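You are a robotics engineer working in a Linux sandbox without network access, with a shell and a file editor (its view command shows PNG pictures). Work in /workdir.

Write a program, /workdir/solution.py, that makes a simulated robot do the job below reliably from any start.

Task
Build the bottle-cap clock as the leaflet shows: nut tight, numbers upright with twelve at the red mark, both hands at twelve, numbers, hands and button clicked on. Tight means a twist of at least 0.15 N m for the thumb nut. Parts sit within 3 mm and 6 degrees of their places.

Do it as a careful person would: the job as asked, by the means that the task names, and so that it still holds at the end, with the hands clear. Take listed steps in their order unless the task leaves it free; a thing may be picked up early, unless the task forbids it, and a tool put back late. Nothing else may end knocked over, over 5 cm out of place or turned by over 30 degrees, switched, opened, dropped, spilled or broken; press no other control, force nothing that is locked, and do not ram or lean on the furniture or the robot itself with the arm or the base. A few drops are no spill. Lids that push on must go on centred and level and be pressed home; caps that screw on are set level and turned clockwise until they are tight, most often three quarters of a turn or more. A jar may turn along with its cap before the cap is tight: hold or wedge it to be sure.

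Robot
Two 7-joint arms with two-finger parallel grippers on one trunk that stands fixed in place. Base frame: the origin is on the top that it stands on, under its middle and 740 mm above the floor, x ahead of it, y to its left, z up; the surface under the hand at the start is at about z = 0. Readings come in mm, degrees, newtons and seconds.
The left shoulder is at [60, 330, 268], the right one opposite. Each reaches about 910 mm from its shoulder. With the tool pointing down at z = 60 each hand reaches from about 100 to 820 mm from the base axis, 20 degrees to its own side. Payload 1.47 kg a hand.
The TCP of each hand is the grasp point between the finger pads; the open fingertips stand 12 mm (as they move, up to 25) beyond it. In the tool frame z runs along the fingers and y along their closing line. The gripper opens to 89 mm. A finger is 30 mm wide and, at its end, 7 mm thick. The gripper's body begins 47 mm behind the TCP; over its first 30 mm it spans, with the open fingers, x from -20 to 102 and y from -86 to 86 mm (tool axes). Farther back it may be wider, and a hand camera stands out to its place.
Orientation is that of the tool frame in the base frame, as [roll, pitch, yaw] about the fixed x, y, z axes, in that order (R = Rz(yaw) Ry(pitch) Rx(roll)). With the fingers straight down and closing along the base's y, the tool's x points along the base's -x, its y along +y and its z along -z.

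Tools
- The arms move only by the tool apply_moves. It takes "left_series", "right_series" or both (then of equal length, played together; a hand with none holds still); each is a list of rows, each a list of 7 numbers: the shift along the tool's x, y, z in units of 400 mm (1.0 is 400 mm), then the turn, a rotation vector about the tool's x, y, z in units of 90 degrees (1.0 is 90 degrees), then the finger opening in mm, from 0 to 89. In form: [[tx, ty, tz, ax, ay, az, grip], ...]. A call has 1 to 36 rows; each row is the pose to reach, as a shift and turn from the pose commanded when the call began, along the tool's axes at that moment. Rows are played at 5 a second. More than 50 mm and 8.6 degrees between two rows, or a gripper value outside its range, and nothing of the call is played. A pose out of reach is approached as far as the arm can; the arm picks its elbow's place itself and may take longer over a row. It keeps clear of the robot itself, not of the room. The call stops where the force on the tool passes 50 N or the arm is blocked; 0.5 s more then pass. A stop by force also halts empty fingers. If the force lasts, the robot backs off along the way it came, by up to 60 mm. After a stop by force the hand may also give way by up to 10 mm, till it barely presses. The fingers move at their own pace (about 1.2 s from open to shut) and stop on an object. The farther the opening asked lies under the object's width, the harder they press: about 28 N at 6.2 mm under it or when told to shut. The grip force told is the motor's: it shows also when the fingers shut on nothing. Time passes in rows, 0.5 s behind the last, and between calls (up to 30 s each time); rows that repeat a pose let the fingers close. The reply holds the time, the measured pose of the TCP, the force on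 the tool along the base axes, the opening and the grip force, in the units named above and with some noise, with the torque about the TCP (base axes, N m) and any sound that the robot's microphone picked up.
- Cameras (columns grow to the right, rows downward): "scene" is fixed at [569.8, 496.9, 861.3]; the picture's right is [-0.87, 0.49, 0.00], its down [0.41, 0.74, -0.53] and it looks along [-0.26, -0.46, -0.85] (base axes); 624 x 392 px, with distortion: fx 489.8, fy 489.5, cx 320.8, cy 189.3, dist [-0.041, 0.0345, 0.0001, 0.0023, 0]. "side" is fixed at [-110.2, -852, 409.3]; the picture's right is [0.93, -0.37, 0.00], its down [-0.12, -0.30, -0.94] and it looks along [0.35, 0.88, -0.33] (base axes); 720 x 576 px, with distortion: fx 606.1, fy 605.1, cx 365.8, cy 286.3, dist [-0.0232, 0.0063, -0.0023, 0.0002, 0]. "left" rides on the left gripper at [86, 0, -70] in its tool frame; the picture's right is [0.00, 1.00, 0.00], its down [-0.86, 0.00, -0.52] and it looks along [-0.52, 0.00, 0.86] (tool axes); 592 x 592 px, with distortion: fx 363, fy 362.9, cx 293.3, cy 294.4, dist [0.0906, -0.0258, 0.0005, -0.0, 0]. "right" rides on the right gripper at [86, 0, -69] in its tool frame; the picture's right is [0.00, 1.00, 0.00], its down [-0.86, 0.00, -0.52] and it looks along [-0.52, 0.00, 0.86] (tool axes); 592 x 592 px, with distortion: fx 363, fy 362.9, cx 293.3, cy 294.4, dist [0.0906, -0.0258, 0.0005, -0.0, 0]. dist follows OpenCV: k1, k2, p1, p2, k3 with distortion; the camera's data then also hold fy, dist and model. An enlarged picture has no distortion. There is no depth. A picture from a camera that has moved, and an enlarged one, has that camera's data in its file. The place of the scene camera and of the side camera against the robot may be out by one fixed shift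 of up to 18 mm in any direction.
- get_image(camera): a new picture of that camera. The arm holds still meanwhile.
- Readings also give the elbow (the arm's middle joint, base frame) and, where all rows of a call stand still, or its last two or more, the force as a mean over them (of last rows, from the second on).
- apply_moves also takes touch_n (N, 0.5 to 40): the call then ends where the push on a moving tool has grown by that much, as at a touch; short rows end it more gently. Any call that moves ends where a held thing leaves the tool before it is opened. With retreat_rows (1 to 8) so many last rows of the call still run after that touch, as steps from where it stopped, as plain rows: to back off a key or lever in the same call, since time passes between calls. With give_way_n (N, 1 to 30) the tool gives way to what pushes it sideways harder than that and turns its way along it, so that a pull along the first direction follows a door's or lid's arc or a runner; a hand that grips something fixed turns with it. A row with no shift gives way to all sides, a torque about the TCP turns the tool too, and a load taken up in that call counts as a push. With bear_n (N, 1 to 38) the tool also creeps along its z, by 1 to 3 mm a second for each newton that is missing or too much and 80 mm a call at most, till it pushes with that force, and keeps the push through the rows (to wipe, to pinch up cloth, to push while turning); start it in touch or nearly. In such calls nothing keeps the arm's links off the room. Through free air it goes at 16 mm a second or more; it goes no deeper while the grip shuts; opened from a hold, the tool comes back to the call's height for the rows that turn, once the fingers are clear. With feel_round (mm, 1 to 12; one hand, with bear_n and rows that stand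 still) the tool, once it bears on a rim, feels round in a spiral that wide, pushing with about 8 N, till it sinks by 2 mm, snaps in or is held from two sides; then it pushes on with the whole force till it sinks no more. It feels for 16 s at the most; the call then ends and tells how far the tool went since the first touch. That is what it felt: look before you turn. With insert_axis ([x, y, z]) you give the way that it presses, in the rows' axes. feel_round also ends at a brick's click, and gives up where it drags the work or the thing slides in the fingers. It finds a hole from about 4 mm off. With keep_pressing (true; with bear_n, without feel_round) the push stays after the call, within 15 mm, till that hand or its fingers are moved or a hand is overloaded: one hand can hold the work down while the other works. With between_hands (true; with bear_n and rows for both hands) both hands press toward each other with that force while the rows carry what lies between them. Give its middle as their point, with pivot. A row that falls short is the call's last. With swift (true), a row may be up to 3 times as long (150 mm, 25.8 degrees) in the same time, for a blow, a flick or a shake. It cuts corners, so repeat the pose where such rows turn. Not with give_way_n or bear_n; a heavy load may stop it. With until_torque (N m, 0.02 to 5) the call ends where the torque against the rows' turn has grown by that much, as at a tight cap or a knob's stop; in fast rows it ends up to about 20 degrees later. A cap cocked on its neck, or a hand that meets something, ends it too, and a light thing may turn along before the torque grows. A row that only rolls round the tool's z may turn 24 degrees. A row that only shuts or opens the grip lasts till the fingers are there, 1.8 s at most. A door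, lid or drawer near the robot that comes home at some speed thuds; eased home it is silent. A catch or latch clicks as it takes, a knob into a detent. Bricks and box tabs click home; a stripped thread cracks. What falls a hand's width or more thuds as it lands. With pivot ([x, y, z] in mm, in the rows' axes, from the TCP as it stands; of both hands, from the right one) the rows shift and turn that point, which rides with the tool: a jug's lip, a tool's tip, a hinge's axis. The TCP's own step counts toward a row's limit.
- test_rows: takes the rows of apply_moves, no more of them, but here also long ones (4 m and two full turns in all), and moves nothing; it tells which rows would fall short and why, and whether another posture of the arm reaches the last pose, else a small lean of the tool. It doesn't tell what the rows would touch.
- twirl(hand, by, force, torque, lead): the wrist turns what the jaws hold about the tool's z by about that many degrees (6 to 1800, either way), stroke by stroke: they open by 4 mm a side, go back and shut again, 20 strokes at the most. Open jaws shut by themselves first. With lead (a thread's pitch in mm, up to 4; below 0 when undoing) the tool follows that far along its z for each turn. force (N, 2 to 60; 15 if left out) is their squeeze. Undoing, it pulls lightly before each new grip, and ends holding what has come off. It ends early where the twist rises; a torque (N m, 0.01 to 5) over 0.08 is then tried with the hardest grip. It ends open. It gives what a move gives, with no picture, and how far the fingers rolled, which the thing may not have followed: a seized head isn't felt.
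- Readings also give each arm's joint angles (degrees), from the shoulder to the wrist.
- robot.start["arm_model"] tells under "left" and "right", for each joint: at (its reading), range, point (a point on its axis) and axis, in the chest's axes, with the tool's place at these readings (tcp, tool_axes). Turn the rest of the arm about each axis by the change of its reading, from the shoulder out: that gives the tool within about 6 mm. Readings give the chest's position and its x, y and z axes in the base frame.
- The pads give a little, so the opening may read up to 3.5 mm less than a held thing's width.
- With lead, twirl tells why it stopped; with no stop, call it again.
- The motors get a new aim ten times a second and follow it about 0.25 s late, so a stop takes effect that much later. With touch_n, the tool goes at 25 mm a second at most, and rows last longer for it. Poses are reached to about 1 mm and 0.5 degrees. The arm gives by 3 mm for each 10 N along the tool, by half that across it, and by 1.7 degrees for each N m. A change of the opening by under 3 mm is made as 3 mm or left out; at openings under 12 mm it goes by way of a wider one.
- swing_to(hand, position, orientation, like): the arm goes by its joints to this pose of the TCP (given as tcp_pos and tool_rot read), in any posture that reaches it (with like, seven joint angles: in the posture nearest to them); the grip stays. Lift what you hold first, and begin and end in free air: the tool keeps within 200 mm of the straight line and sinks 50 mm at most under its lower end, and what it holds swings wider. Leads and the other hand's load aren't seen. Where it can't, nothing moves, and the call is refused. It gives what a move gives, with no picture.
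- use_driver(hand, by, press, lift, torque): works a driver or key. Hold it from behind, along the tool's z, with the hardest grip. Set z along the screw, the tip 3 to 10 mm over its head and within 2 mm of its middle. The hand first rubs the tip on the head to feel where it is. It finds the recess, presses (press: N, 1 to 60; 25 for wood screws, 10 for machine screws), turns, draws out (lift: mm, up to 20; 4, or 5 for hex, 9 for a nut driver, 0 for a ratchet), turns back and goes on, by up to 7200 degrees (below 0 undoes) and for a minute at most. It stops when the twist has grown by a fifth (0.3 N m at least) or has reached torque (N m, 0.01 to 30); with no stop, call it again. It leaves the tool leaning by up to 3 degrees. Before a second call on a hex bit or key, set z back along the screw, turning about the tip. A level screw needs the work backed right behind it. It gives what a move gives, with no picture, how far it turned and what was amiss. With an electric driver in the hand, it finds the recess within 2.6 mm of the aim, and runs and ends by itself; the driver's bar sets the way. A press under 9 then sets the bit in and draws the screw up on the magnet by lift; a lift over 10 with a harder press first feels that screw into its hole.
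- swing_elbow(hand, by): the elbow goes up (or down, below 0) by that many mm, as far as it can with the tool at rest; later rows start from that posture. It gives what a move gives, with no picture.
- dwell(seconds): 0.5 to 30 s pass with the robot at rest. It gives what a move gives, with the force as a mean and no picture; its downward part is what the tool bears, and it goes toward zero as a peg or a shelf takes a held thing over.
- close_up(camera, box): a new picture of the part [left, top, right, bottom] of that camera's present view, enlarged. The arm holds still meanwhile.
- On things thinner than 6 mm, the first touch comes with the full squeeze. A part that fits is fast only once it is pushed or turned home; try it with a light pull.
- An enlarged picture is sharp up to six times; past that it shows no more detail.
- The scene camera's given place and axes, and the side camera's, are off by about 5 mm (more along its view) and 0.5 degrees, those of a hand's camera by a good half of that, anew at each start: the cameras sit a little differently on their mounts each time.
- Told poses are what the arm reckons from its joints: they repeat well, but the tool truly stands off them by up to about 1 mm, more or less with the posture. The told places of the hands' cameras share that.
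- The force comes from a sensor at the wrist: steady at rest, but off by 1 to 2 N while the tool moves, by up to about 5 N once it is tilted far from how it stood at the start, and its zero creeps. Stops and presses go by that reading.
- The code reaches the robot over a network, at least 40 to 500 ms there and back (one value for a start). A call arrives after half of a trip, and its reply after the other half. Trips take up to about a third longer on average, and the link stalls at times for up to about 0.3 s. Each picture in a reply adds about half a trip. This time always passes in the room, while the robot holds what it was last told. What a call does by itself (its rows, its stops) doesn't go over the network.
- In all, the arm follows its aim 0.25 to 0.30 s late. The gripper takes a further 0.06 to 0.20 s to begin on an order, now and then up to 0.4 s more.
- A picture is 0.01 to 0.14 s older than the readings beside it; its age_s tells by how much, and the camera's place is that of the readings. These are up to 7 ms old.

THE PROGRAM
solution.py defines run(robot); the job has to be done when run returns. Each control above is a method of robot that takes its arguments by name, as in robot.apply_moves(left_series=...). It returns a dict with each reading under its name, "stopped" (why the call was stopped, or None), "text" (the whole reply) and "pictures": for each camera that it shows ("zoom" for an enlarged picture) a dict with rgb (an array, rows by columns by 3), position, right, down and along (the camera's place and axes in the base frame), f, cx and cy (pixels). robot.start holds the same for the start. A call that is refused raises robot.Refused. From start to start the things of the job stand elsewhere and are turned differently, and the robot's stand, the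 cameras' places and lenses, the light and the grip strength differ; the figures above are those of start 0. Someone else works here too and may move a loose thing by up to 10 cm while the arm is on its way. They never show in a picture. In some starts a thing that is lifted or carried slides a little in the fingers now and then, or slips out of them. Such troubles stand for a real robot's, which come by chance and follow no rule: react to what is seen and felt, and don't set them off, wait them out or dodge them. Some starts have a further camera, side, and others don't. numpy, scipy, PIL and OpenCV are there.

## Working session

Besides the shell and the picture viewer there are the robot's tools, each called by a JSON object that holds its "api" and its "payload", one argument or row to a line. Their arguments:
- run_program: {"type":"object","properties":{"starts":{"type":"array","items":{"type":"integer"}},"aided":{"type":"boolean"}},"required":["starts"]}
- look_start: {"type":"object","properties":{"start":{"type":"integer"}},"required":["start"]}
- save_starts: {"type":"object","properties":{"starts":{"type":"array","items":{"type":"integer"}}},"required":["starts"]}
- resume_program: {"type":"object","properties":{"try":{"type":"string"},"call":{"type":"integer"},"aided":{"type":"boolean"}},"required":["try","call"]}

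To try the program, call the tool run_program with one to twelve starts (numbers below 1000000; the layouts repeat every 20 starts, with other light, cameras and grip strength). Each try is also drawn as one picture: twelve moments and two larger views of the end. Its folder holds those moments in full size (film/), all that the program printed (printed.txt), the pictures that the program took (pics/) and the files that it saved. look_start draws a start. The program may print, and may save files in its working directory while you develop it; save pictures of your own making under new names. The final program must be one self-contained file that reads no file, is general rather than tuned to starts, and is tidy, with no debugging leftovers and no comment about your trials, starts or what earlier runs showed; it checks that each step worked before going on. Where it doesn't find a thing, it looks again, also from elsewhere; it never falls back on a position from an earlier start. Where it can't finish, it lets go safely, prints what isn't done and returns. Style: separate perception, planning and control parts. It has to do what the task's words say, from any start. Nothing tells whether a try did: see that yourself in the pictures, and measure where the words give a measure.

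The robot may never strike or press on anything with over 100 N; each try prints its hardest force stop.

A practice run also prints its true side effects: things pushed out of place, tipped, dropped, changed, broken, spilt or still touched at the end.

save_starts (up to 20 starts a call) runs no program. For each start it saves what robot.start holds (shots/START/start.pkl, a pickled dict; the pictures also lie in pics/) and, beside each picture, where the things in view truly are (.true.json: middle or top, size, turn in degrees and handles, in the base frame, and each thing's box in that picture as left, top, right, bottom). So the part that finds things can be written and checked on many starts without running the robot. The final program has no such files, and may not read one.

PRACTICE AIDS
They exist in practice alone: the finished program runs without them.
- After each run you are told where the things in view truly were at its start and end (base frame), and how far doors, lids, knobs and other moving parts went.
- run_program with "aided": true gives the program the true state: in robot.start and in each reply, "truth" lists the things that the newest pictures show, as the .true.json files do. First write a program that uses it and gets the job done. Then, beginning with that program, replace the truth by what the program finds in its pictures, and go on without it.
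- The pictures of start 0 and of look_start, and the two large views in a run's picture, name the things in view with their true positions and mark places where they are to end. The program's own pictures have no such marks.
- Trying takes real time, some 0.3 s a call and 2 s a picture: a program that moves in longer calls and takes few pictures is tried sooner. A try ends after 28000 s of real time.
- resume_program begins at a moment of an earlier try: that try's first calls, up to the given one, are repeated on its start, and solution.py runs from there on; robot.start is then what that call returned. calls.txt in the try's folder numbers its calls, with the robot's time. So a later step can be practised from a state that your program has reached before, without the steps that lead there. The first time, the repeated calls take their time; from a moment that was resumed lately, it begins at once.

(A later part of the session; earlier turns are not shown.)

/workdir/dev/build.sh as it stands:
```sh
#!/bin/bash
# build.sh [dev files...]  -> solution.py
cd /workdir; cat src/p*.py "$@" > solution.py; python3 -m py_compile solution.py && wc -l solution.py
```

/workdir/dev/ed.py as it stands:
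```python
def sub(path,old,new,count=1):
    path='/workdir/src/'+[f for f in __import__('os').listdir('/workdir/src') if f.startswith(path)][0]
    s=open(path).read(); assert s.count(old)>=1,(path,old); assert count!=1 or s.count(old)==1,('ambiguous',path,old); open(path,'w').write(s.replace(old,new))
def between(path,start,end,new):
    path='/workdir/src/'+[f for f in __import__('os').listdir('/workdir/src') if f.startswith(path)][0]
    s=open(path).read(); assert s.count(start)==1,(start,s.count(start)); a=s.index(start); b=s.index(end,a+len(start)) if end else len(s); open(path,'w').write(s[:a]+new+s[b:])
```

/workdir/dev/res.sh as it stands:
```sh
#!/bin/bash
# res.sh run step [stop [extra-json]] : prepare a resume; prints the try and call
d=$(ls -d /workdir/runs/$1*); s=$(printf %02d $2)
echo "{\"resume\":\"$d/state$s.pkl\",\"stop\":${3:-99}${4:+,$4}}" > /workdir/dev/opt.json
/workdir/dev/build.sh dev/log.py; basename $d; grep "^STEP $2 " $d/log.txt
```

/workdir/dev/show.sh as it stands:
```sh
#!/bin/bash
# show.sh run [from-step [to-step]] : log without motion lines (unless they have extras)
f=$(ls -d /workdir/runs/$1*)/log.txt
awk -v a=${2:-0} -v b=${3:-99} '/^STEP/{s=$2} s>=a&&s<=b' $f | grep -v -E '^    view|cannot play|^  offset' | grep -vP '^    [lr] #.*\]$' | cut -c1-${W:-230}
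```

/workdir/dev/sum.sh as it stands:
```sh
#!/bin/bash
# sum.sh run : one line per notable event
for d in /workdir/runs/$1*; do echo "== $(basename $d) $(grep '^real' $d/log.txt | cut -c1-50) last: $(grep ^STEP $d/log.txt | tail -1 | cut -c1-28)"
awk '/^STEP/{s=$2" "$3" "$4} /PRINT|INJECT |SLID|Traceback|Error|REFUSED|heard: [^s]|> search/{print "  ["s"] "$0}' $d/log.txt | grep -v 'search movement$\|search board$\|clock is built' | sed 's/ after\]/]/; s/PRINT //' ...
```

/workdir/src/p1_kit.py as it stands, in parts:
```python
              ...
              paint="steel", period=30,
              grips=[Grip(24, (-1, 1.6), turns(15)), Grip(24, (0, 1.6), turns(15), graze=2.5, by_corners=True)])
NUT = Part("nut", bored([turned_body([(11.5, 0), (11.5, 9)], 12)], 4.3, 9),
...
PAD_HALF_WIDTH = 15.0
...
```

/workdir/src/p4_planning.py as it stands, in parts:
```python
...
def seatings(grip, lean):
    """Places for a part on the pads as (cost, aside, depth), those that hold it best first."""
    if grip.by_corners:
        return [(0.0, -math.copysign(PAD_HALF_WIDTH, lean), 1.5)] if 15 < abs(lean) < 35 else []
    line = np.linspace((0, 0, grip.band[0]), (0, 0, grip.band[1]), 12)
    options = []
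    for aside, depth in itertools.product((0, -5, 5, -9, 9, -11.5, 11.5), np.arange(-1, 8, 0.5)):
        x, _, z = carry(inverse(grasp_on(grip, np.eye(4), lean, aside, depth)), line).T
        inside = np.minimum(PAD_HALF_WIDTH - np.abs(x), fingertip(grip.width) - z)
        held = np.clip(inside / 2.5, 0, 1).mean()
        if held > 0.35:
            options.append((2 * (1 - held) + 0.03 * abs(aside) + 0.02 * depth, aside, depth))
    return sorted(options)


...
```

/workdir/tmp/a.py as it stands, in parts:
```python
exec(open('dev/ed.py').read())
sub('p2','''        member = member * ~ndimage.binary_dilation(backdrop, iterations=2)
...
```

```bash
cd /workdir && W=200 dev/show.sh 043 | head -80
```

```text
STEP 4 washer after call 201 real 1
  plan washer R grasp [411.3, -168.9, 42.8, 27.2, 0.0] to [345.8, 0.0, 60.0, 45.0, 0.1] part [345.78, 0.05, 37.0, 29.99, 0.09] room 8.0 hold [0.0, -0.0, 22.97] cpu 0.68
 > measure_shaft
  agree dial [3] [345.75, 0.31, 28.13, 0.01, 0.11] 0.88
  agree shaft [1, 2] [344.43, 0.44, 11.05, 0.34, 0.93] 0.66
 > take washer
  refine washer v [4] [413.64, -170.29, 19.87, 11.46, 0.0] d [1.99, -1.86, -0.01, 0.0, 0.0, -0.76] shown 0.19
PRINT Setback: the washer is no longer where it was.
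 > let_go
 > search washer
 > locate washer [438.04, -158.58, 12.0]
  near washer [10, 11, 12] [437.74, -159.05, 11.71, 26.12, 178.23] shown 0.88 cpu 1.68
  refine washer v [10, 11, 12] [437.53, -158.91, 9.64, 26.16, 0.0] d [-0.14, 0.17, -0.47, 0.0, 0.0, 0.04] shown 0.93
  plan washer R grasp [443.4, -157.7, 37.8, 11.2, 20.0] to [349.4, 4.7, 65.3, 45.0, 20.1] part [345.15, 0.55, 37.13, 60.01, 0.11] room 8.0 hold [-15.27, -0.0, 24.42] cpu 9.95
 > take washer
  refine washer v [13] [437.82, -159.04, 9.93, 25.95, 0.0] d [0.2, -0.24, 0.29, 0.0, 0.0, -0.21] shown 0.85
PRINT Setback: the washer is not in the fingers; they read 15.7 mm.
 > let_go
 > search washer
 > locate washer [438.06, -156.43, 12.0]
  near washer [19, 20, 21] [437.53, -156.81, 11.32, -11.51, 179.17] shown 0.93 cpu 1.73
  refine washer v [19, 20, 21] [437.54, -156.8, 9.74, -13.06, 0.0] d [0.03, 0.02, 0.02, 0.0, 0.0, -1.55] shown 0.92
  plan washer R grasp [443.3, -155.1, 37.9, 16.9, 20.0] to [350.3, 3.5, 65.3, 30.0, 20.0] part [345.15, 0.55, 37.13, 0.01, 0.11] room 8.0 hold [-15.27, 0.0, 24.42] cpu 10.81
 > take washer
  refine washer v [22] [437.73, -156.95, 9.96, -13.06, 0.0] d [0.22, -0.1, 0.21, 0.0, 0.0, -0.0] shown 0.85
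    r #278 581.0 [443.7, -155.1, 38.5, 16.9, 20.0] w 32.0 F [0.0, 0.3, 0.2] stopped in row 7 (right hand): TOUCH
 > insert washer
 > check_load
  held washer v 23 [345.03, 0.63, 77.24, -0.16, 0.32] tool d [0.54, -0.37, 0.21, 0.16, 0.06, 0.2] shown 0.94
  agree dial [24] [345.97, 0.16, 28.07, -0.01, 0.07] 0.85
 > confirm washer
  agree dial [25] [345.85, 0.25, 27.97, 0.01, 0.08] 0.9
  refine washer v [26] [345.17, 0.45, 33.1, -0.94, 0.19] d [-0.07, -0.04, 0.13, -0.21, 0.14, -0.78] shown 0.97
STEP 5 nut after call 293 real 103
  plan nut R grasp [477.4, -227.5, 37.2, -30.9, 0.0] to [345.2, 0.4, 61.8, 45.0, 0.1] part [345.24, 0.49, 34.57, 60.01, 0.08] room 8.0 hold [-0.0, -0.0, 27.21] cpu 0.44
 > take nut
  refine nut v [27] [477.78, -227.88, 10.33, -16.06, 0.0] d [0.47, -0.24, 0.31, 0.0, 0.0, -0.17] shown 1.0
 > insert nut
 > check_load
  held nut v 28 [345.22, 1.76, 75.85, 60.02, 0.24] tool d [1.02, -1.26, 0.07, 0.08, -0.11, -0.08] shown 1.0
  agree dial [29] [345.81, 0.33, 27.87, 0.0, 0.1] 0.89
    r #309 630.8 [345.6, 0.0, 68.2, 45.1, 0.3] w 22.9 F [0.2, 0.7, 0.5] stopped in row 24 (right hand): TOUCH
 > tighten
    r #312 697.0 [345.3, 0.7, 64.3, -105.7, 0.9] w 34.7 F [0.1, 0.1, 0.0] fingers rolled: 1050.0 strokes: 7
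  refine nut v [30] [344.62, 0.45, 37.72, -0.83, 0.1] d [-0.58, -0.12, -0.13, -0.05, -0.06, -0.86] shown 0.99
    r #315 759.2 [345.6, -0.8, 61.9, -106.1, 0.8] w 34.7 F [0.1, 0.3, 0.1] fingers rolled: 900.0 strokes: 6
  refine nut v [31] [345.08, 0.19, 35.57, 1.42, 0.23] d [-0.11, -0.37, 0.15, 0.13, -0.02, 2.25] shown 1.0
    r #318 796.2 [345.1, 0.2, 61.2, 41.6, 0.3] w 34.4 F [-0.1, 0.1, -0.3] fingers rolled: 245.0 strokes: 4 stopped: the twist at the wrist rose to the torque asked for
 > confirm nut
  agree dial [32] [344.78, 0.4, 27.94, -0.12, 0.1] 0.9
  refine nut v [33] [345.11, 1.02, 34.52, 5.72, 0.48] d [0.95, 0.36, -0.02, -0.21, 0.5, 4.31] shown 0.94
PRINT Not fitted: cap 12, cap 3, cap 6, cap 9, cap 1, cap 4, cap 7, cap 10, cap 2, cap 5, cap 8, cap 11, hour hand, minute hand, button.
real 228.44 calls 331 views 33
```

```bash
cd /workdir && grep -A12 "^ > take washer" runs/043*/log.txt | sed -n 14,45p | cut -c1-200
```

```text
--
 > take washer
    r #241 519.9 [443.2, -157.2, 72.2, 10.9, 20.0] w 32.4 F [-0.3, 0.0, 0.0]
    view 13 r #242
  refine washer v [13] [437.82, -159.04, 9.93, 25.95, 0.0] d [0.2, -0.24, 0.29, 0.0, 0.0, -0.21] shown 0.85
    r #243 521.7 [444.4, -157.8, 47.7, 10.9, 20.0] w 32.4 F [0.0, 0.2, -0.2]
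    r #244 524.0 [443.8, -158.0, 38.6, 10.9, 20.0] w 32.4 F [0.0, 0.3, 0.4]
    r #245 526.4 [444.4, -156.9, 40.3, 10.7, 20.3] w 15.7 F [-0.5, 0.3, 5.0]
PRINT Setback: the washer is not in the fingers; they read 15.7 mm.
 > let_go
    r #246 527.7 [444.4, -156.9, 40.3, 10.7, 20.3] w 15.7 F [-0.5, 0.4, 4.8]
    r #247 529.4 [444.1, -157.0, 40.5, 10.7, 20.1] w 19.6 F [-0.5, 0.1, 0.7]
    r #249 531.6 [443.2, -157.8, 88.7, 10.7, 20.1] w 19.6 F [0.2, 0.3, -0.2]
    r #251 534.5 [444.1, -158.3, 260.1, 10.9, 0.3] w 19.6 F [-0.3, 0.3, -0.2]
--
 > take washer
    r #275 576.6 [443.1, -155.7, 73.2, 16.9, 20.2] w 32.0 F [-0.4, 0.4, 0.1]
    view 22 r #276
  refine washer v [22] [437.73, -156.95, 9.96, -13.06, 0.0] d [0.22, -0.1, 0.21, 0.0, 0.0, -0.0] shown 0.85
    r #277 578.4 [443.8, -154.7, 47.4, 16.9, 20.0] w 32.0 F [-0.2, 0.1, 0.3]
    r #278 581.0 [443.7, -155.1, 38.5, 16.9, 20.0] w 32.0 F [0.0, 0.3, 0.2] stopped in row 7 (right hand): TOUCH
    r #279 583.5 [443.4, -155.0, 39.0, 16.9, 20.0] w 21.6 F [0.0, -0.1, 0.6]
    r #281 585.2 [443.3, -155.7, 52.3, 16.9, 20.0] w 21.6 F [0.0, 0.0, -0.4]
 > insert washer
    r #283 588.8 [350.2, 3.1, 105.8, 29.9, 19.9] w 21.6 F [-0.1, 0.4, 0.1]
 > check_load
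    view 23 r #284
  held washer v 23 [345.03, 0.63, 77.24, -0.16, 0.32] tool d [0.54, -0.37, 0.21, 0.16, 0.06, 0.2] shown 0.94
```

```bash
cd /workdir && python3 - <<'E'
exec(open('dev/ed.py').read())
sub('p1','graze=2.5, by_corners=True','graze=4.0, by_corners=True')
sub('p4','-math.copysign(PAD_HALF_WIDTH, lean), 1.5)]','-math.copysign(PAD_HALF_WIDTH, lean), 3.0)]')
E
dev/res.sh 040_start95 4 5 '"sync":"right","exec":"self.forget(K[\"washer\"],frame((360,80,75)))"' && cat dev/opt.json
```

```text
2869 solution.py
040_start95
STEP 4 washer after call 192 real 216
{"resume":"/workdir/runs/040_start95/state04.pkl","stop":5,"sync":"right","exec":"self.forget(K[\"washer\"],frame((360,80,75)))"}
```

{"api": "resume_program", "payload": {
  "try": "040_start95",
  "call": 219
}}

```text
start 95: the program ran to its end; ended at 479 s after 50 calls; force stops 0; side effects: none; picture: runs/044_start95/film.png
truly, at the start (base frame, mm): clock movement middle [120.0, 121.0, 29.0], turned 80.0 degrees; clock face board middle [314.0, 336.0, 42.0], turned -129.0 degrees; steel washer middle [429.0, -83.0, 21.0], turned -87.0 degrees; number cap middle [219.0, -71.0, 26.0], turned -87.0 degrees; number cap middle [211.0, -122.0, 26.0], turned -124.0 degrees; number cap middle [202.0, -173.0, 26.0], turned -94.0 degrees; number cap middle [194.0, -225.0, 26.0], turned -69.0 degrees; number cap middle [271.0, -79.0, 26.0], turned -109.0 degrees; number cap middle [262.0, -131.0, 26.0], turned -81.0 degrees; number cap middle [254.0, -182.0, 26.0], turned -131.0 degrees; number cap middle [245.0, -233.0, 26.0], turned -91.0 degrees; number cap middle [322.0, -88.0, 26.0], turned -114.0 degrees; number cap middle [313.0, -139.0, 26.0], turned -75.0 degrees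; number cap middle [305.0, -191.0, 26.0], turned -105.0 degrees; number cap middle [296.0, -242.0, 26.0], turned -64.0 degrees; thumb nut middle [503.0, -163.0, 15.0], turned -44.0 degrees
truly, at the end (base frame, mm): clock movement middle [357.0, 99.0, 41.0], turned -90.0 degrees; clock face board middle [344.0, 99.0, 35.0], turned -90.0 degrees; steel washer middle [345.0, 99.0, 34.0], turned -143.0 degrees; number cap middle [219.0, -71.0, 26.0], turned -87.0 degrees; number cap middle [211.0, -122.0, 26.0], turned -124.0 degrees; number cap middle [202.0, -173.0, 26.0], turned -94.0 degrees; number cap middle [194.0, -225.0, 26.0], turned -69.0 degrees; number cap middle [271.0, -79.0, 26.0], turned -109.0 degrees; number cap middle [262.0, -131.0, 26.0], turned -81.0 degrees; number cap middle [254.0, -182.0, 26.0], turned -131.0 degrees; number cap middle [245.0, -233.0, 26.0], turned -91.0 degrees; number cap middle [322.0, -88.0, 26.0], turned -114.0 degrees; number cap middle [313.0, -139.0, 26.0], turned -75.0 degrees; number cap middle [305.0, -191.0, 26.0], turned -105.0 degrees; number cap middle [296.0, -242.0, 26.0], turned -64.0 degrees; thumb nut middle [503.0, -163.0, 15.0], turned -44.0 degrees
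Not fitted: nut, cap 12, cap 3, cap 6, cap 9, cap 1, cap 4, cap 7, cap 10, cap 2, cap 5, cap 8, cap 11, hour hand, minute hand, button.
```

```bash
cd /workdir && W=200 dev/show.sh 044 | head -80
```

```text
STEP 4 washer after call 193 real 127
 > search washer
 > locate washer [400.28, 10.7, 36.0]
  near washer [6, 7, 8] [399.42, 12.79, 38.34, 14.03, 160.67] shown 0.79 cpu 1.59
  plan washer R grasp [409.9, 2.9, 59.9, 132.9, 2.6] to [342.0, 94.6, 63.7, 59.6, 19.9] part [345.39, 100.28, 37.0, -60.4, 0.16] room 8.0 hold [15.27, -0.0, 22.92] cpu 6.45
 > measure_shaft
  agree dial [11] [345.06, 100.54, 27.65, -0.38, 0.1] 0.88
  agree shaft [9, 10] [345.58, 100.14, 11.18, -0.4, 0.29] 0.77
 > take washer
  refine washer v [12] [399.12, 12.82, 37.0, 14.52, 23.9] d [-0.01, -0.27, 0.25, 4.55, 1.49, 0.02] shown 0.87
 > insert washer
 > check_load
  held washer v 13 [345.88, 100.19, 76.37, -60.22, 1.7] tool d [0.47, 0.66, -0.16, -1.14, -1.15, 0.45] shown 0.99
  agree dial [14] [344.52, 99.81, 27.6, -0.5, 0.1] 0.89
 > confirm washer
  agree dial [15] [344.46, 100.31, 27.75, -0.49, 0.08] 0.89
  refine washer v [16] [344.86, 99.91, 32.85, -1.73, 0.16] d [0.06, -0.0, 0.1, -0.16, 0.17, -1.4] shown 0.97
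PRINT Not fitted: nut, cap 12, cap 3, cap 6, cap 9, cap 1, cap 4, cap 7, cap 10, cap 2, cap 5, cap 8, cap 11, hour hand, minute hand, button.
real 172.47 calls 242 views 16
```

```bash
cd /workdir && dev/res.sh 040_start91 19 20 '"sync":"right","exec":"self.forget(K[\"minute hand\"],frame((430,-40,10)))"' && cat dev/opt.json
```

```text
2869 solution.py
040_start91
STEP 19 minute hand after call 738 real 707
{"resume":"/workdir/runs/040_start91/state19.pkl","stop":20,"sync":"right","exec":"self.forget(K[\"minute hand\"],frame((430,-40,10)))"}
```

{"api": "resume_program", "payload": {
  "try": "040_start91",
  "call": 758
}}

```text
start 91: the program ran to its end; ended at 1469 s after 95 calls; force stops 0; side effects: none; picture: runs/045_start91/film.png
truly, at the start (base frame, mm): clock movement middle [64.0, 159.0, 29.0], turned 108.0 degrees; clock face board middle [396.0, 360.0, 42.0], turned -101.0 degrees; steel washer middle [383.0, -95.0, 21.0], turned -74.0 degrees; number cap middle [172.0, -114.0, 26.0], turned -73.0 degrees; number cap middle [177.0, -166.0, 26.0], turned -110.0 degrees; number cap middle [182.0, -218.0, 26.0], turned -80.0 degrees; number cap middle [187.0, -269.0, 26.0], turned -55.0 degrees; number cap middle [224.0, -109.0, 26.0], turned -95.0 degrees; number cap middle [229.0, -161.0, 26.0], turned -67.0 degrees; number cap middle [234.0, -213.0, 26.0], turned -117.0 degrees; number cap middle [239.0, -264.0, 26.0], turned -77.0 degrees; number cap middle [276.0, -104.0, 26.0], turned -100.0 degrees; number cap middle [281.0, -156.0, 26.0], turned -61.0 degrees; number cap middle [286.0, -208.0, 26.0], turned -91.0 degrees; number cap middle [291.0, -259.0, 26.0], turned -50.0 degrees; thumb nut middle [565.0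, -155.0, 5.0], turned 79.0 degrees
truly, at the end (base frame, mm): clock movement middle [357.0, 100.0, 41.0], turned -90.0 degrees; clock face board middle [344.0, 101.0, 35.0], turned -90.0 degrees; steel washer middle [344.0, 101.0, 34.0], turned -69.0 degrees; number cap middle [273.0, 142.0, 40.0], turned -90.0 degrees; number cap middle [385.0, 30.0, 40.0], turned -90.0 degrees; number cap middle [415.0, 142.0, 40.0], turned -90.0 degrees; number cap middle [303.0, 30.0, 40.0], turned -90.0 degrees; number cap middle [344.0, 183.0, 40.0], turned -90.0 degrees; number cap middle [426.0, 101.0, 40.0], turned -90.0 degrees; number cap middle [273.0, 60.0, 40.0], turned -90.0 degrees; number cap middle [415.0, 60.0, 40.0], turned -90.0 degrees; number cap middle [344.0, 19.0, 40.0], turned -90.0 degrees; number cap middle [385.0, 172.0, 40.0], turned -90.0 degrees; number cap middle [262.0, 101.0, 40.0], turned -90.0 degrees; number cap middle [303.0, 172.0, 40.0], turned -90.0 degrees; thumb nut middle [345.0, 100.0, 39.0], turned 36.0 degrees
Not fitted: button.
```

```bash
cd /workdir && W=200 dev/show.sh 045 | head -120
```

```text
STEP 19 minute hand after call 739 real 475
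 > search minute hand
 > locate minute hand [448.72, -38.55, 4.0]
  near minute hand [2, 3, 4] [428.94, -40.32, 9.36, 6.65, 172.14] shown 0.85 cpu 11.01
 > put_aside minute hand [428.94, -40.32, 9.36]
  plan minute hand NONE cpu 0.68
  plan minute hand NONE cpu 3.68
  plan minute hand NONE cpu 0.7
  plan minute hand NONE cpu 0.69
  plan minute hand NONE cpu 8.03
 > make_room minute hand
 > drag minute hand
    r #754 1331.1 [429.5, -39.6, 37.2, 0.0, 29.8] w 0.0 F [-0.7, 0.1, 0.1] stopped in row 13 (right hand): TOUCH
 > locate minute hand [396.23, -37.37, 1.33]
  near minute hand [5, 6, 7] [370.89, -41.79, 9.69, 7.15, 171.99] shown 0.88 cpu 11.34
 > put_aside minute hand [370.89, -41.79, 9.69]
  plan minute hand NONE cpu 0.69
  plan minute hand R grasp [366.8, -43.6, 32.2, 4.6, 32.9] to [315.7, -385.6, 71.1, -12.3, 50.0] part [294.4, -380.96, 64.0, -137.69, 90.0] room 4.0 hold [-8.61, -0.0, 21.28] cpu 5.38
 > take minute hand
  refine minute hand v [8] [371.13, -41.46, 10.52, 7.1, 171.93] d [0.17, -0.35, -0.84, 0.14, 0.0, 0.05] shown 0.98
 > check_load
  held minute hand v 9 [294.46, -380.12, 83.86, -58.45, 90.89] tool d [0.24, -0.65, 0.08, -0.75, 0.94, 0.58] shown 0.98
 > set_down
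    r #781 1389.6 [315.9, -385.6, 71.2, -11.1, 50.6] w 15.2 F [-0.6, -1.0, 1.1] stopped in row 7 (right hand): TOUCH
 > locate minute hand [290.0, -380.0, 35.75]
  near minute hand [10, 11, 12] [259.96, -363.5, -0.76, -69.47, 1.99] shown 0.92 cpu 9.21
  refine minute hand v [10, 11, 12] [259.99, -363.32, -1.16, -69.52, 0.0] d [-0.16, 0.09, -0.4, 0.0, 0.0, -0.06] shown 0.9
  plan minute hand R grasp [259.7, -362.7, 28.1, -69.5, 10.0] to [343.4, 99.9, 85.4, 0.3, 10.0] part [344.16, 99.95, 56.21, 0.29, 0.1] room 8.0 hold [5.78, -0.0, 28.66] cpu 1.21
 > take minute hand
  refine minute hand v [13] [260.2, -363.07, -0.66, -69.42, 0.0] d [-0.17, 0.28, 0.5, 0.0, 0.0, 0.1] shown 0.98
 > insert minute hand
 > check_load
  held minute hand v 14 [344.2, 100.19, 83.59, 1.11, 0.17] tool d [0.47, 0.09, -0.84, -0.39, -0.0, -0.69] shown 0.91
  agree dial [15] [343.26, 100.86, 27.9, 0.25, 0.08] 0.92
 > aim minute hand
  onshaft minute hand v 16 [-0.18, 0.14, 1.53, 0.92, 3.9] shown 0.92
 > touch_top minute hand
    r #814 1444.9 [344.0, 101.0, 91.3, 1.1, 0.3] w 9.9 F [-1.1, -1.0, 0.1] stopped in row 6 (right hand): TOUCH
  onshaft minute hand v 17 [0.88, 0.23, 1.26, 2.08, 0.62] shown 0.93
  onshaft minute hand v 18 [0.63, 0.13, 1.58, 0.05, 0.78] shown 0.88
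 > press_home minute hand
    r #820 1452.4 [344.2, 102.0, 89.9, -1.1, 0.4] w 9.6 F [-4.7, -5.0, 18.1] heard: snap
 > confirm minute hand
  agree dial [19] [343.22, 101.03, 27.55, 0.24, 0.1] 0.94
  onshaft minute hand v 20 [0.47, 0.62, 1.5, 0.46, 0.44] shown 0.82
PRINT Not fitted: button.
real 604.79 calls 833 views 20
```

```bash
cd /workdir && rm -rf src_v6 && cp -r src src_v6 && echo '{}' > dev/opt.json && dev/build.sh dev/log.py
```

```text
2869 solution.py
```

{"api": "run_program", "payload": {
  "starts": [114,103,106,109,116,117,108,110]
}}

```text
start 114: the program ran to its end; ended at 1409 s after 895 calls; force stops 0; side effects: none; picture: runs/046_start114/film.png
truly, at the start (base frame, mm): clock movement middle [175.0, 318.0, 29.0], turned -119.0 degrees; clock face board middle [433.0, 294.0, 42.0], turned -74.0 degrees; steel washer middle [457.0, -120.0, 21.0], turned -88.0 degrees; number cap middle [252.0, -161.0, 26.0], turned -102.0 degrees; number cap middle [231.0, -208.0, 26.0], turned -139.0 degrees; number cap middle [210.0, -256.0, 26.0], turned -109.0 degrees; number cap middle [189.0, -303.0, 26.0], turned -84.0 degrees; number cap middle [300.0, -182.0, 26.0], turned -124.0 degrees; number cap middle [278.0, -230.0, 26.0], turned -96.0 degrees; number cap middle [257.0, -277.0, 26.0], turned -146.0 degrees; number cap middle [236.0, -325.0, 26.0], turned -106.0 degrees; number cap middle [347.0, -203.0, 26.0], turned -129.0 degrees; number cap middle [326.0, -251.0, 26.0], turned -90.0 degrees; number cap middle [305.0, -298.0, 26.0], turned -120.0 degrees; number cap middle [284.0, -346.0, 26.0], turned -79.0 degrees; thumb nut middle [496.0, -136.0, 15.0], turned 167.0 degrees
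truly, at the end (base frame, mm): clock face board middle [344.0, 50.0, 35.0], turned -90.0 degrees; steel washer middle [344.0, 50.0, 34.0], turned -67.0 degrees; number cap middle [273.0, 90.0, 40.0], turned -91.0 degrees; number cap middle [385.0, -21.0, 40.0], turned -90.0 degrees; number cap middle [415.0, 91.0, 40.0], turned -90.0 degrees; number cap middle [303.0, -22.0, 40.0], turned -90.0 degrees; number cap middle [344.0, 132.0, 40.0], turned -90.0 degrees; number cap middle [426.0, 50.0, 40.0], turned -90.0 degrees; number cap middle [273.0, 8.0, 40.0], turned -90.0 degrees; number cap middle [415.0, 9.0, 40.0], turned -90.0 degrees; number cap middle [344.0, -32.0, 40.0], turned -90.0 degrees; number cap middle [385.0, 121.0, 40.0], turned -90.0 degrees; number cap middle [262.0, 49.0, 40.0], turned -90.0 degrees; number cap middle [303.0, 121.0, 40.0], turned -90.0 degrees; thumb nut middle [344.0, 50.0, 39.0], turned 160.0 degrees; hour hand middle [364.0, 50.0, 51.0], turned -90.0 degrees
Setback: the movement does not sit in the fingers as it was taken.
Setback: the left arm fell short of its goal.
Setback: the movement does not sit in the fingers as it was taken.
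Setback: the movement does not sit in the fingers as it was taken.
The clock is built.

start 103: the program ran to its end; ended at 2641 s after 1937 calls; force stops 0; side effects: none; picture: runs/046_start103/film.png
truly, at the start (base frame, mm): clock movement middle [117.0, 162.0, 29.0], turned 140.0 degrees; clock face board middle [390.0, 461.0, 42.0], turned -58.0 degrees; steel washer middle [386.0, -19.0, 21.0], turned -90.0 degrees; number cap middle [108.0, -52.0, 26.0], turned -51.0 degrees; number cap middle [131.0, -98.0, 26.0], turned -88.0 degrees; number cap middle [155.0, -144.0, 26.0], turned -58.0 degrees; number cap middle [179.0, -190.0, 26.0], turned -33.0 degrees; number cap middle [154.0, -28.0, 26.0], turned -73.0 degrees; number cap middle [178.0, -74.0, 26.0], turned -45.0 degrees; number cap middle [201.0, -120.0, 26.0], turned -95.0 degrees; number cap middle [225.0, -167.0, 26.0], turned -55.0 degrees; number cap middle [200.0, -4.0, 26.0], turned -78.0 degrees; number cap middle [224.0, -50.0, 26.0], turned -39.0 degrees; number cap middle [248.0, -97.0, 26.0], turned -69.0 degrees; number cap middle [271.0, -143.0, 26.0], turned -28.0 degrees; thumb nut middle [467.0, -65.0, 11.0], turned -84.0 degrees
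truly, at the end (base frame, mm): 
Setback: the nut does not catch the thread this way up.
Setback: the nut does not come to lie upright.
Setback: the nut does not come to lie upright.
Setback: the nut does not come to lie upright.
Setback: the nut does not come to lie upright.
Setback: the nut does not come to lie upright.
Setback: the nut does not come to lie upright.
Setback: the nut does not come to lie upright.
Giving up: a step failed 8 times.
Not fitted: nut, cap 12, cap 3, cap 6, cap 9, cap 1, cap 4, cap 7, cap 10, cap 2, cap 5, cap 8, cap 11, hour hand, minute hand, button.

start 106: the program ran to its end; ended at 3711 s after 2570 calls; force stops 0; side effects: none; picture: runs/046_start106/film.png
truly, at the start (base frame, mm): clock movement middle [206.0, 379.0, 29.0], turned -64.0 degrees; clock face board middle [438.0, 469.0, 42.0], turned -100.0 degrees; steel washer middle [435.0, 31.0, 21.0], turned -90.0 degrees; number cap middle [236.0, 8.0, 26.0], turned -115.0 degrees; number cap middle [205.0, -34.0, 26.0], turned -152.0 degrees; number cap middle [174.0, -75.0, 26.0], turned -122.0 degrees; number cap middle [143.0, -117.0, 26.0], turned -97.0 degrees; number cap middle [278.0, -23.0, 26.0], turned -137.0 degrees; number cap middle [247.0, -65.0, 26.0], turned -109.0 degrees; number cap middle [216.0, -107.0, 26.0], turned -159.0 degrees; number cap middle [185.0, -148.0, 26.0], turned -119.0 degrees; number cap middle [320.0, -54.0, 26.0], turned -142.0 degrees; number cap middle [289.0, -96.0, 26.0], turned -103.0 degrees; number cap middle [258.0, -138.0, 26.0], turned -133.0 degrees; number cap middle [226.0, -179.0, 26.0], turned -92.0 degrees; thumb nut middle [541.0, 68.0, 5.0], turned 162.0 degrees
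truly, at the end (base frame, mm): clock movement middle [357.0, 200.0, 41.0], turned -91.0 degrees; clock face board middle [346.0, 200.0, 35.0], turned -90.0 degrees; steel washer middle [346.0, 200.0, 34.0], turned -81.0 degrees; number cap middle [275.0, 241.0, 40.0], turned -90.0 degrees; number cap middle [387.0, 129.0, 40.0], turned -90.0 degrees; number cap middle [417.0, 241.0, 40.0], turned -90.0 degrees; number cap middle [305.0, 129.0, 40.0], turned -90.0 degrees; number cap middle [346.0, 282.0, 40.0], turned -90.0 degrees; number cap middle [428.0, 200.0, 40.0], turned -90.0 degrees; number cap middle [275.0, 159.0, 40.0], turned -90.0 degrees; number cap middle [417.0, 159.0, 40.0], turned -90.0 degrees; number cap middle [346.0, 118.0, 40.0], turned -90.0 degrees; number cap middle [387.0, 271.0, 40.0], turned -90.0 degrees; number cap middle [264.0, 200.0, 40.0], turned -90.0 degrees; number cap middle [305.0, 271.0, 40.0], turned -90.0 degrees; thumb nut middle [345.0, 200.0, 39.0], turned -142.0 degrees
Setback: the button does not come to lie upright.
Setback: the button does not come to lie upright.
Setback: the button does not come to lie upright.
Setback: the button does not come to lie upright.
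Setback: the button does not come to lie upright.
Setback: the button does not come to lie upright.
Setback: the button does not come to lie upright.
Setback: the button does not come to lie upright.
Giving up: a step failed 8 times.
Not fitted: button.

start 109: the program ran to its end; ended at 1354 s after 781 calls; force stops 0; side effects: none; picture: runs/046_start109/film.png
truly, at the start (base frame, mm): clock movement middle [215.0, 521.0, 29.0], turned 102.0 degrees; clock face board middle [426.0, 433.0, 42.0], turned -75.0 degrees; steel washer middle [390.0, -43.0, 21.0], turned -76.0 degrees; number cap middle [104.0, -4.0, 26.0], turned -47.0 degrees; number cap middle [130.0, -49.0, 26.0], turned -84.0 degrees; number cap middle [157.0, -94.0, 26.0], turned -54.0 degrees; number cap middle [184.0, -138.0, 26.0], turned -29.0 degrees; number cap middle [148.0, 22.0, 26.0], turned -69.0 degrees; number cap middle [175.0, -22.0, 26.0], turned -41.0 degrees; number cap middle [202.0, -67.0, 26.0], turned -91.0 degrees; number cap middle [228.0, -112.0, 26.0], turned -51.0 degrees; number cap middle [193.0, 49.0, 26.0], turned -74.0 degrees; number cap middle [220.0, 4.0, 26.0], turned -35.0 degrees; number cap middle [246.0, -40.0, 26.0], turned -65.0 degrees; number cap middle [273.0, -85.0, 26.0], turned -24.0 degrees; thumb nut middle [532.0, 87.0, 5.0], turned 167.0 degrees
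truly, at the end (base frame, mm): clock movement middle [357.0, 201.0, 41.0], turned -90.0 degrees; clock face board middle [345.0, 200.0, 35.0], turned -90.0 degrees; steel washer middle [345.0, 200.0, 34.0], turned -38.0 degrees; number cap middle [274.0, 241.0, 40.0], turned -90.0 degrees; number cap middle [386.0, 130.0, 40.0], turned -90.0 degrees; number cap middle [416.0, 242.0, 40.0], turned -90.0 degrees; number cap middle [304.0, 129.0, 40.0], turned -90.0 degrees; number cap middle [344.0, 282.0, 40.0], turned -90.0 degrees; number cap middle [427.0, 201.0, 40.0], turned -90.0 degrees; number cap middle [274.0, 159.0, 40.0], turned -90.0 degrees; number cap middle [416.0, 160.0, 40.0], turned -90.0 degrees; number cap middle [345.0, 118.0, 40.0], turned -90.0 degrees; number cap middle [385.0, 272.0, 40.0], turned -90.0 degrees; number cap middle [263.0, 200.0, 40.0], turned -90.0 degrees; number cap middle [303.0, 271.0, 40.0], turned -90.0 degrees; thumb nut middle [345.0, 201.0, 39.0], turned -149.0 degrees
Setback: a press was stopped: stopped in row 7 (right hand): the held thing left the tool; the commanded pose is now the measured one.
The clock is built.

start 116: the program ran to its end; ended at 1336 s after 755 calls; force stops 0; side effects: none; picture: runs/046_start116/film.png
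truly, at the start (base frame, mm): clock movement middle [61.0, 224.0, 29.0], turned -62.0 degrees; clock face board middle [430.0, 442.0, 42.0], turned -71.0 degrees; steel washer middle [444.0, -82.0, 21.0], turned -90.0 degrees; number cap middle [237.0, -83.0, 26.0], turned -97.0 degrees; number cap middle [220.0, -132.0, 26.0], turned -134.0 degrees; number cap middle [203.0, -181.0, 26.0], turned -104.0 degrees; number cap middle [186.0, -231.0, 26.0], turned -79.0 degrees; number cap middle [286.0, -100.0, 26.0], turned -119.0 degrees; number cap middle [269.0, -149.0, 26.0], turned -91.0 degrees; number cap middle [252.0, -198.0, 26.0], turned -141.0 degrees; number cap middle [235.0, -248.0, 26.0], turned -101.0 degrees; number cap middle [335.0, -117.0, 26.0], turned -124.0 degrees; number cap middle [318.0, -166.0, 26.0], turned -85.0 degrees; number cap middle [301.0, -215.0, 26.0], turned -115.0 degrees; number cap middle [284.0, -264.0, 26.0], turned -74.0 degrees; thumb nut middle [575.0, -153.0, 5.0], turned 10.0 degrees
truly, at the end (base frame, mm): clock movement middle [357.0, 100.0, 41.0], turned -90.0 degrees; clock face board middle [344.0, 100.0, 35.0], turned -90.0 degrees; steel washer middle [345.0, 100.0, 34.0], turned -52.0 degrees; number cap middle [273.0, 140.0, 40.0], turned -90.0 degrees; number cap middle [385.0, 29.0, 40.0], turned -90.0 degrees; number cap middle [415.0, 141.0, 40.0], turned -88.0 degrees; number cap middle [303.0, 28.0, 40.0], turned -90.0 degrees; number cap middle [344.0, 182.0, 40.0], turned -90.0 degrees; number cap middle [426.0, 100.0, 40.0], turned -90.0 degrees; number cap middle [273.0, 58.0, 40.0], turned -90.0 degrees; number cap middle [415.0, 59.0, 40.0], turned -90.0 degrees; number cap middle [344.0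, 18.0, 40.0], turned -90.0 degrees; number cap middle [385.0, 171.0, 40.0], turned -90.0 degrees; number cap middle [262.0, 99.0, 40.0], turned -90.0 degrees; number cap middle [303.0, 170.0, 40.0], turned -90.0 degrees; thumb nut middle [345.0, 100.0, 39.0], turned 162.0 degrees
The clock is built.

start 117: the program ran to its end; ended at 1769 s after 908 calls; force stops 0; side effects: none; picture: runs/046_start117/film.png
truly, at the start (base frame, mm): clock movement middle [84.0, 169.0, 29.0], turned -20.0 degrees; clock face board middle [391.0, 311.0, 42.0], turned -83.0 degrees; steel washer middle [429.0, -113.0, 21.0], turned -96.0 degrees; number cap middle [154.0, -47.0, 26.0], turned -86.0 degrees; number cap middle [147.0, -98.0, 26.0], turned -123.0 degrees; number cap middle [140.0, -150.0, 26.0], turned -93.0 degrees; number cap middle [133.0, -201.0, 26.0], turned -68.0 degrees; number cap middle [206.0, -54.0, 26.0], turned -108.0 degrees; number cap middle [198.0, -105.0, 26.0], turned -80.0 degrees; number cap middle [191.0, -157.0, 26.0], turned -130.0 degrees; number cap middle [184.0, -209.0, 26.0], turned -90.0 degrees; number cap middle [257.0, -61.0, 26.0], turned -113.0 degrees; number cap middle [250.0, -113.0, 26.0], turned -74.0 degrees; number cap middle [243.0, -164.0, 26.0], turned -104.0 degrees; number cap middle [236.0, -216.0, 26.0], turned -63.0 degrees; thumb nut middle [495.0, -200.0, 11.0], turned -115.0 degrees
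truly, at the end (base frame, mm): clock movement middle [357.0, 100.0, 41.0], turned -91.0 degrees; clock face board middle [345.0, 99.0, 35.0], turned -90.0 degrees; steel washer middle [345.0, 99.0, 34.0], turned -77.0 degrees; number cap middle [274.0, 140.0, 40.0], turned -90.0 degrees; number cap middle [386.0, 28.0, 40.0], turned -90.0 degrees; number cap middle [416.0, 140.0, 40.0], turned -90.0 degrees; number cap middle [304.0, 28.0, 40.0], turned -90.0 degrees; number cap middle [345.0, 181.0, 40.0], turned -90.0 degrees; number cap middle [427.0, 99.0, 40.0], turned -90.0 degrees; number cap middle [274.0, 58.0, 40.0], turned -90.0 degrees; number cap middle [416.0, 58.0, 40.0], turned -90.0 degrees; number cap middle [345.0, 17.0, 40.0], turned -90.0 degrees; number cap middle [386.0, 170.0, 40.0], turned -90.0 degrees; number cap middle [263.0, 99.0, 40.0], turned -90.0 degrees; number cap middle [304.0, 170.0, 40.0], turned -90.0 degrees; thumb nut middle [345.0, 100.0, 39.0], turned 11.0 degrees
Setback: the left camera does not show the cradle as expected.
Setback: the right arm was stopped in row 7 (right hand): the held thing left the tool.
The clock is built.

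start 108: the program ran to its end; ended at 1302 s after 805 calls; force stops 0; side effects: none; picture: runs/046_start108/film.png
truly, at the start (base frame, mm): clock movement middle [185.0, 411.0, 29.0], turned 19.0 degrees; clock face board middle [450.0, 442.0, 42.0], turned -93.0 degrees; steel washer middle [455.0, -79.0, 21.0], turned -86.0 degrees; number cap middle [159.0, -81.0, 26.0], turned -79.0 degrees; number cap middle [158.0, -133.0, 26.0], turned -116.0 degrees; number cap middle [158.0, -185.0, 26.0], turned -86.0 degrees; number cap middle [157.0, -237.0, 26.0], turned -61.0 degrees; number cap middle [211.0, -82.0, 26.0], turned -101.0 degrees; number cap middle [210.0, -134.0, 26.0], turned -73.0 degrees; number cap middle [210.0, -186.0, 26.0], turned -123.0 degrees; number cap middle [209.0, -238.0, 26.0], turned -83.0 degrees; number cap middle [263.0, -82.0, 26.0], turned -106.0 degrees; number cap middle [262.0, -134.0, 26.0], turned -67.0 degrees; number cap middle [262.0, -186.0, 26.0], turned -97.0 degrees; number cap middle [261.0, -238.0, 26.0], turned -56.0 degrees; thumb nut middle [456.0, -133.0, 15.0], turned -167.0 degrees
truly, at the end (base frame, mm): clock face board middle [344.0, 99.0, 35.0], turned -90.0 degrees; steel washer middle [345.0, 99.0, 34.0], turned -66.0 degrees; number cap middle [273.0, 140.0, 40.0], turned -90.0 degrees; number cap middle [385.0, 28.0, 40.0], turned -90.0 degrees; number cap middle [415.0, 140.0, 40.0], turned -90.0 degrees; number cap middle [303.0, 28.0, 40.0], turned -90.0 degrees; number cap middle [344.0, 181.0, 40.0], turned -90.0 degrees; number cap middle [426.0, 99.0, 40.0], turned -90.0 degrees; number cap middle [273.0, 58.0, 40.0], turned -90.0 degrees; number cap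 middle [415.0, 58.0, 40.0], turned -90.0 degrees; number cap middle [344.0, 17.0, 40.0], turned -90.0 degrees; number cap middle [385.0, 170.0, 40.0], turned -90.0 degrees; number cap middle [262.0, 99.0, 40.0], turned -90.0 degrees; number cap middle [303.0, 170.0, 40.0], turned -90.0 degrees; thumb nut middle [345.0, 100.0, 39.0], turned 160.0 degrees; hour hand middle [364.0, 100.0, 51.0], turned -90.0 degrees
Setback: the right arm was stopped in row 5 (right hand): the held thing left the tool.
Setback: the right arm was stopped in row 6 (right hand): the held thing left the tool.
The clock is built.

start 110: the program ran to its end; ended at 1254 s after 723 calls; force stops 0; side effects: none; picture: runs/046_start110/film.png
truly, at the start (base frame, mm): clock movement middle [74.0, 217.0, 29.0], turned 47.0 degrees; clock face board middle [414.0, 366.0, 42.0], turned -110.0 degrees; steel washer middle [355.0, -82.0, 21.0], turned -88.0 degrees; number cap middle [173.0, -77.0, 26.0], turned -92.0 degrees; number cap middle [160.0, -128.0, 26.0], turned -129.0 degrees; number cap middle [148.0, -178.0, 26.0], turned -99.0 degrees; number cap middle [135.0, -229.0, 26.0], turned -74.0 degrees; number cap middle [223.0, -90.0, 26.0], turned -114.0 degrees; number cap middle [211.0, -140.0, 26.0], turned -86.0 degrees; number cap middle [198.0, -191.0, 26.0], turned -136.0 degrees; number cap middle [186.0, -241.0, 26.0], turned -96.0 degrees; number cap middle [274.0, -103.0, 26.0], turned -119.0 degrees; number cap middle [261.0, -153.0, 26.0], turned -80.0 degrees; number cap middle [249.0, -203.0, 26.0], turned -110.0 degrees; number cap middle [236.0, -254.0, 26.0], turned -69.0 degrees; thumb nut middle [392.0, -141.0, 15.0], turned -82.0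 degrees
truly, at the end (base frame, mm): clock movement middle [357.0, 100.0, 41.0], turned -91.0 degrees; clock face board middle [345.0, 101.0, 35.0], turned -90.0 degrees; steel washer middle [345.0, 100.0, 34.0], turned -80.0 degrees; number cap middle [274.0, 142.0, 40.0], turned -91.0 degrees; number cap middle [386.0, 30.0, 40.0], turned -90.0 degrees; number cap middle [416.0, 142.0, 40.0], turned -90.0 degrees; number cap middle [304.0, 30.0, 40.0], turned -90.0 degrees; number cap middle [344.0, 183.0, 40.0], turned -91.0 degrees; number cap middle [427.0, 101.0, 40.0], turned -91.0 degrees; number cap middle [274.0, 60.0, 40.0], turned -90.0 degrees; number cap middle [416.0, 60.0, 40.0], turned -90.0 degrees; number cap middle [345.0, 19.0, 40.0], turned -90.0 degrees; number cap middle [385.0, 172.0, 40.0], turned -90.0 degrees; number cap middle [263.0, 101.0, 40.0], turned -90.0 degrees; number cap middle [303.0, 172.0, 40.0], turned -89.0 degrees; thumb nut middle [345.0, 100.0, 39.0], turned -82.0 degrees
The clock is built.
```

```bash
cd /workdir && N=20 dev/sum.sh 046
```

```text
== 046_start103 real 2053.6 calls 1937 views 356 last: STEP 5 nut after call 222 re
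  [5 nut]   SLID nut v 71 [346.56, 150.34, 77.45, -37.83, 0.47] tool d [-0.15, 0.17, -0.0, 0.12, 0.23, 8.21] shown 0.98
  [5 nut] Setback: the nut does not catch the thread this way up.
  [5 nut]  > search nut
  [5 nut]   SLID nut v 78 [511.17, -20.28, 28.83, 41.25, 179.62] tool d [-0.82, 1.04, 0.32, -0.48, -0.17, 8.19] shown 0.94
  [5 nut]   SLID nut v 88 [510.99, -19.83, 29.24, 58.46, 179.46] tool d [-0.39, 0.58, 0.22, -0.33, -0.24, -8.97] shown 0.95
  [5 nut]   SLID nut v 93 [511.44, -20.43, 29.53, 161.54, 179.58] tool d [-1.19, 1.19, -0.43, -0.0, 0.24, 8.2] shown 0.99
  [5 nut]   SLID nut v 103 [510.57, -20.3, 29.65, 55.92, 178.69] tool d [-0.52, 0.35, -0.15, -0.53, 1.2, -6.31] shown 0.92
  [5 nut] Setback: the nut does not come to lie upright.
  [5 nut]   SLID nut v 118 [510.6, -19.24, 28.6, 177.01, 179.53] tool d [-0.45, -0.6, 0.11, -0.14, 0.18, -7.51] shown 0.99
  [5 nut]   SLID nut v 123 [510.48, -18.77, 28.92, -139.08, 179.59] tool d [-0.38, -0.99, 0.13, 0.07, 0.27, 8.85] shown 0.95
  [5 nut]   SLID nut v 133 [509.44, -18.92, 29.01, -122.45, 179.05] tool d [-1.18, -0.25, -0.34, 0.34, 0.44, -7.85] shown 0.99
  [5 nut]   SLID nut v 138 [509.67, -18.63, 28.42, -137.49, 179.46] tool d [-0.91, -0.19, 0.44, 0.57, 0.15, 7.11] shown 0.96
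  [5 nut] Setback: the nut does not come to lie upright.
  [5 nut]   SLID nut v 163 [510.36, -19.01, 28.71, -121.93, 179.4] tool d [0.18, -0.46, 0.08, 0.03, 0.59, -8.54] shown 0.99
  [5 nut]   SLID nut v 168 [509.6, -18.79, 29.08, -138.54, 179.59] tool d [-0.74, -0.64, 0.19, 0.26, -0.57, 8.28] shown 0.96
  [5 nut]   SLID nut v 178 [510.42, -18.7, 28.6, 57.23, 179.46] tool d [-0.13, -0.38, 0.27, 0.1, 0.49, -7.45] shown 0.99
  [5 nut]   SLID nut v 183 [510.78, -19.4, 28.47, -138.41, 179.62] tool d [-0.31, -0.7, 0.37, 0.28, 0.01, 8.09] shown 0.97
  [5 nut]   SLID nut v 193 [510.21, -19.22, 28.93, 177.95, 179.67] tool d [-0.62, -0.28, 0.01, 0.16, 0.16, -8.28] shown 0.99
  [5 nut] Setback: the nut does not come to lie upright.
  [5 nut]   SLID nut v 198 [511.17, -19.68, 29.21, 71.66, 179.93] tool d [-0.14, 0.99, -0.28, 0.07, 0.02, 7.75] shown 0.97
== 046_start106 real 2742.53 calls 2570 views 473 last: STEP 20 button after call 70
  [20 button]  > search button
  [20 button] Setback: the button does not come to lie upright.
  [20 button]   SLID button v 330 [329.84, -199.5, 31.9, 173.15, 179.67] tool d [0.29, -0.33, -0.04, 0.36, 0.09, -12.42] shown 0.9
  [20 button] Setback: the button does not come to lie upright.
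  [20 button] Giving up: a step failed 8 times.
  [20 button] Not fitted: button.
== 046_start108 real 1007.04 calls 805 views 168 last: STEP 21 new after call 797 r
  [5 nut] Setback: the right arm was stopped in row 5 (right hand): the held thing left the tool.
  [5 nut]  > search nut
  [7 cap 3] Setback: the right arm was stopped in row 6 (right hand): the held thing left the tool.
  [7 cap 3]  > search cap 3
== 046_start109 real 1016.56 calls 781 views 166 last: STEP 21 new after call 773 r
  [18 hour hand] Setback: a press was stopped: stopped in row 7 (right hand): the held thing left the tool; the commanded pose is now the measured one.
== 046_start110 real 954.28 calls 723 views 155 last: STEP 21 new after call 715 r
== 046_start114 real 1064.87 calls 895 views 186 last: STEP 21 new after call 887 r
  [1 movement] Setback: the movement does not sit in the fingers as it was taken.
  [1 movement] Setback: the left arm fell short of its goal.
  [1 movement] Setback: the movement does not sit in the fingers as it was taken.
  [18 hour hand]   SLID hour hand v 165 [345.03, 49.75, 81.24, 12.59, 1.61] tool d [0.09, 0.21, -0.14, -0.05, -1.58, -12.19] shown 0.87
  [20 button]   SLID button v 181 [345.16, 49.37, 75.97, 46.63, 0.45] tool d [-0.11, 0.68, -0.22, -0.51, 0.04, 13.65] shown 0.93
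== 046_start116 real 993.71 calls 755 views 160 last: STEP 21 new after call 747 r
== 046_start117 real 1213.16 calls 908 views 196 last: STEP 21 new after call 900 r
  [1 movement] Setback: the left camera does not show the cradle as expected.
  [5 nut]   SLID nut v 86 [330.63, -160.04, 20.51, 159.41, 5.91] tool d [-0.25, 2.27, 0.58, -3.83, -0.76, 6.79] shown 0.92
  [5 nut] Setback: the right arm was stopped in row 7 (right hand): the held thing left the tool.
  [5 nut]  > search nut
  [5 nut]   SLID nut v 96 [345.69, 99.32, 77.74, -158.2, 0.24] tool d [0.18, 0.15, -0.32, -0.15, -0.15, 8.43] shown 0.97
  [19 minute hand]   SLID minute hand v 179 [346.59, 99.33, 84.46, -6.28, 0.69] tool d [0.53, -0.25, -0.99, -0.23, -0.89, 6.07] shown 0.95
```

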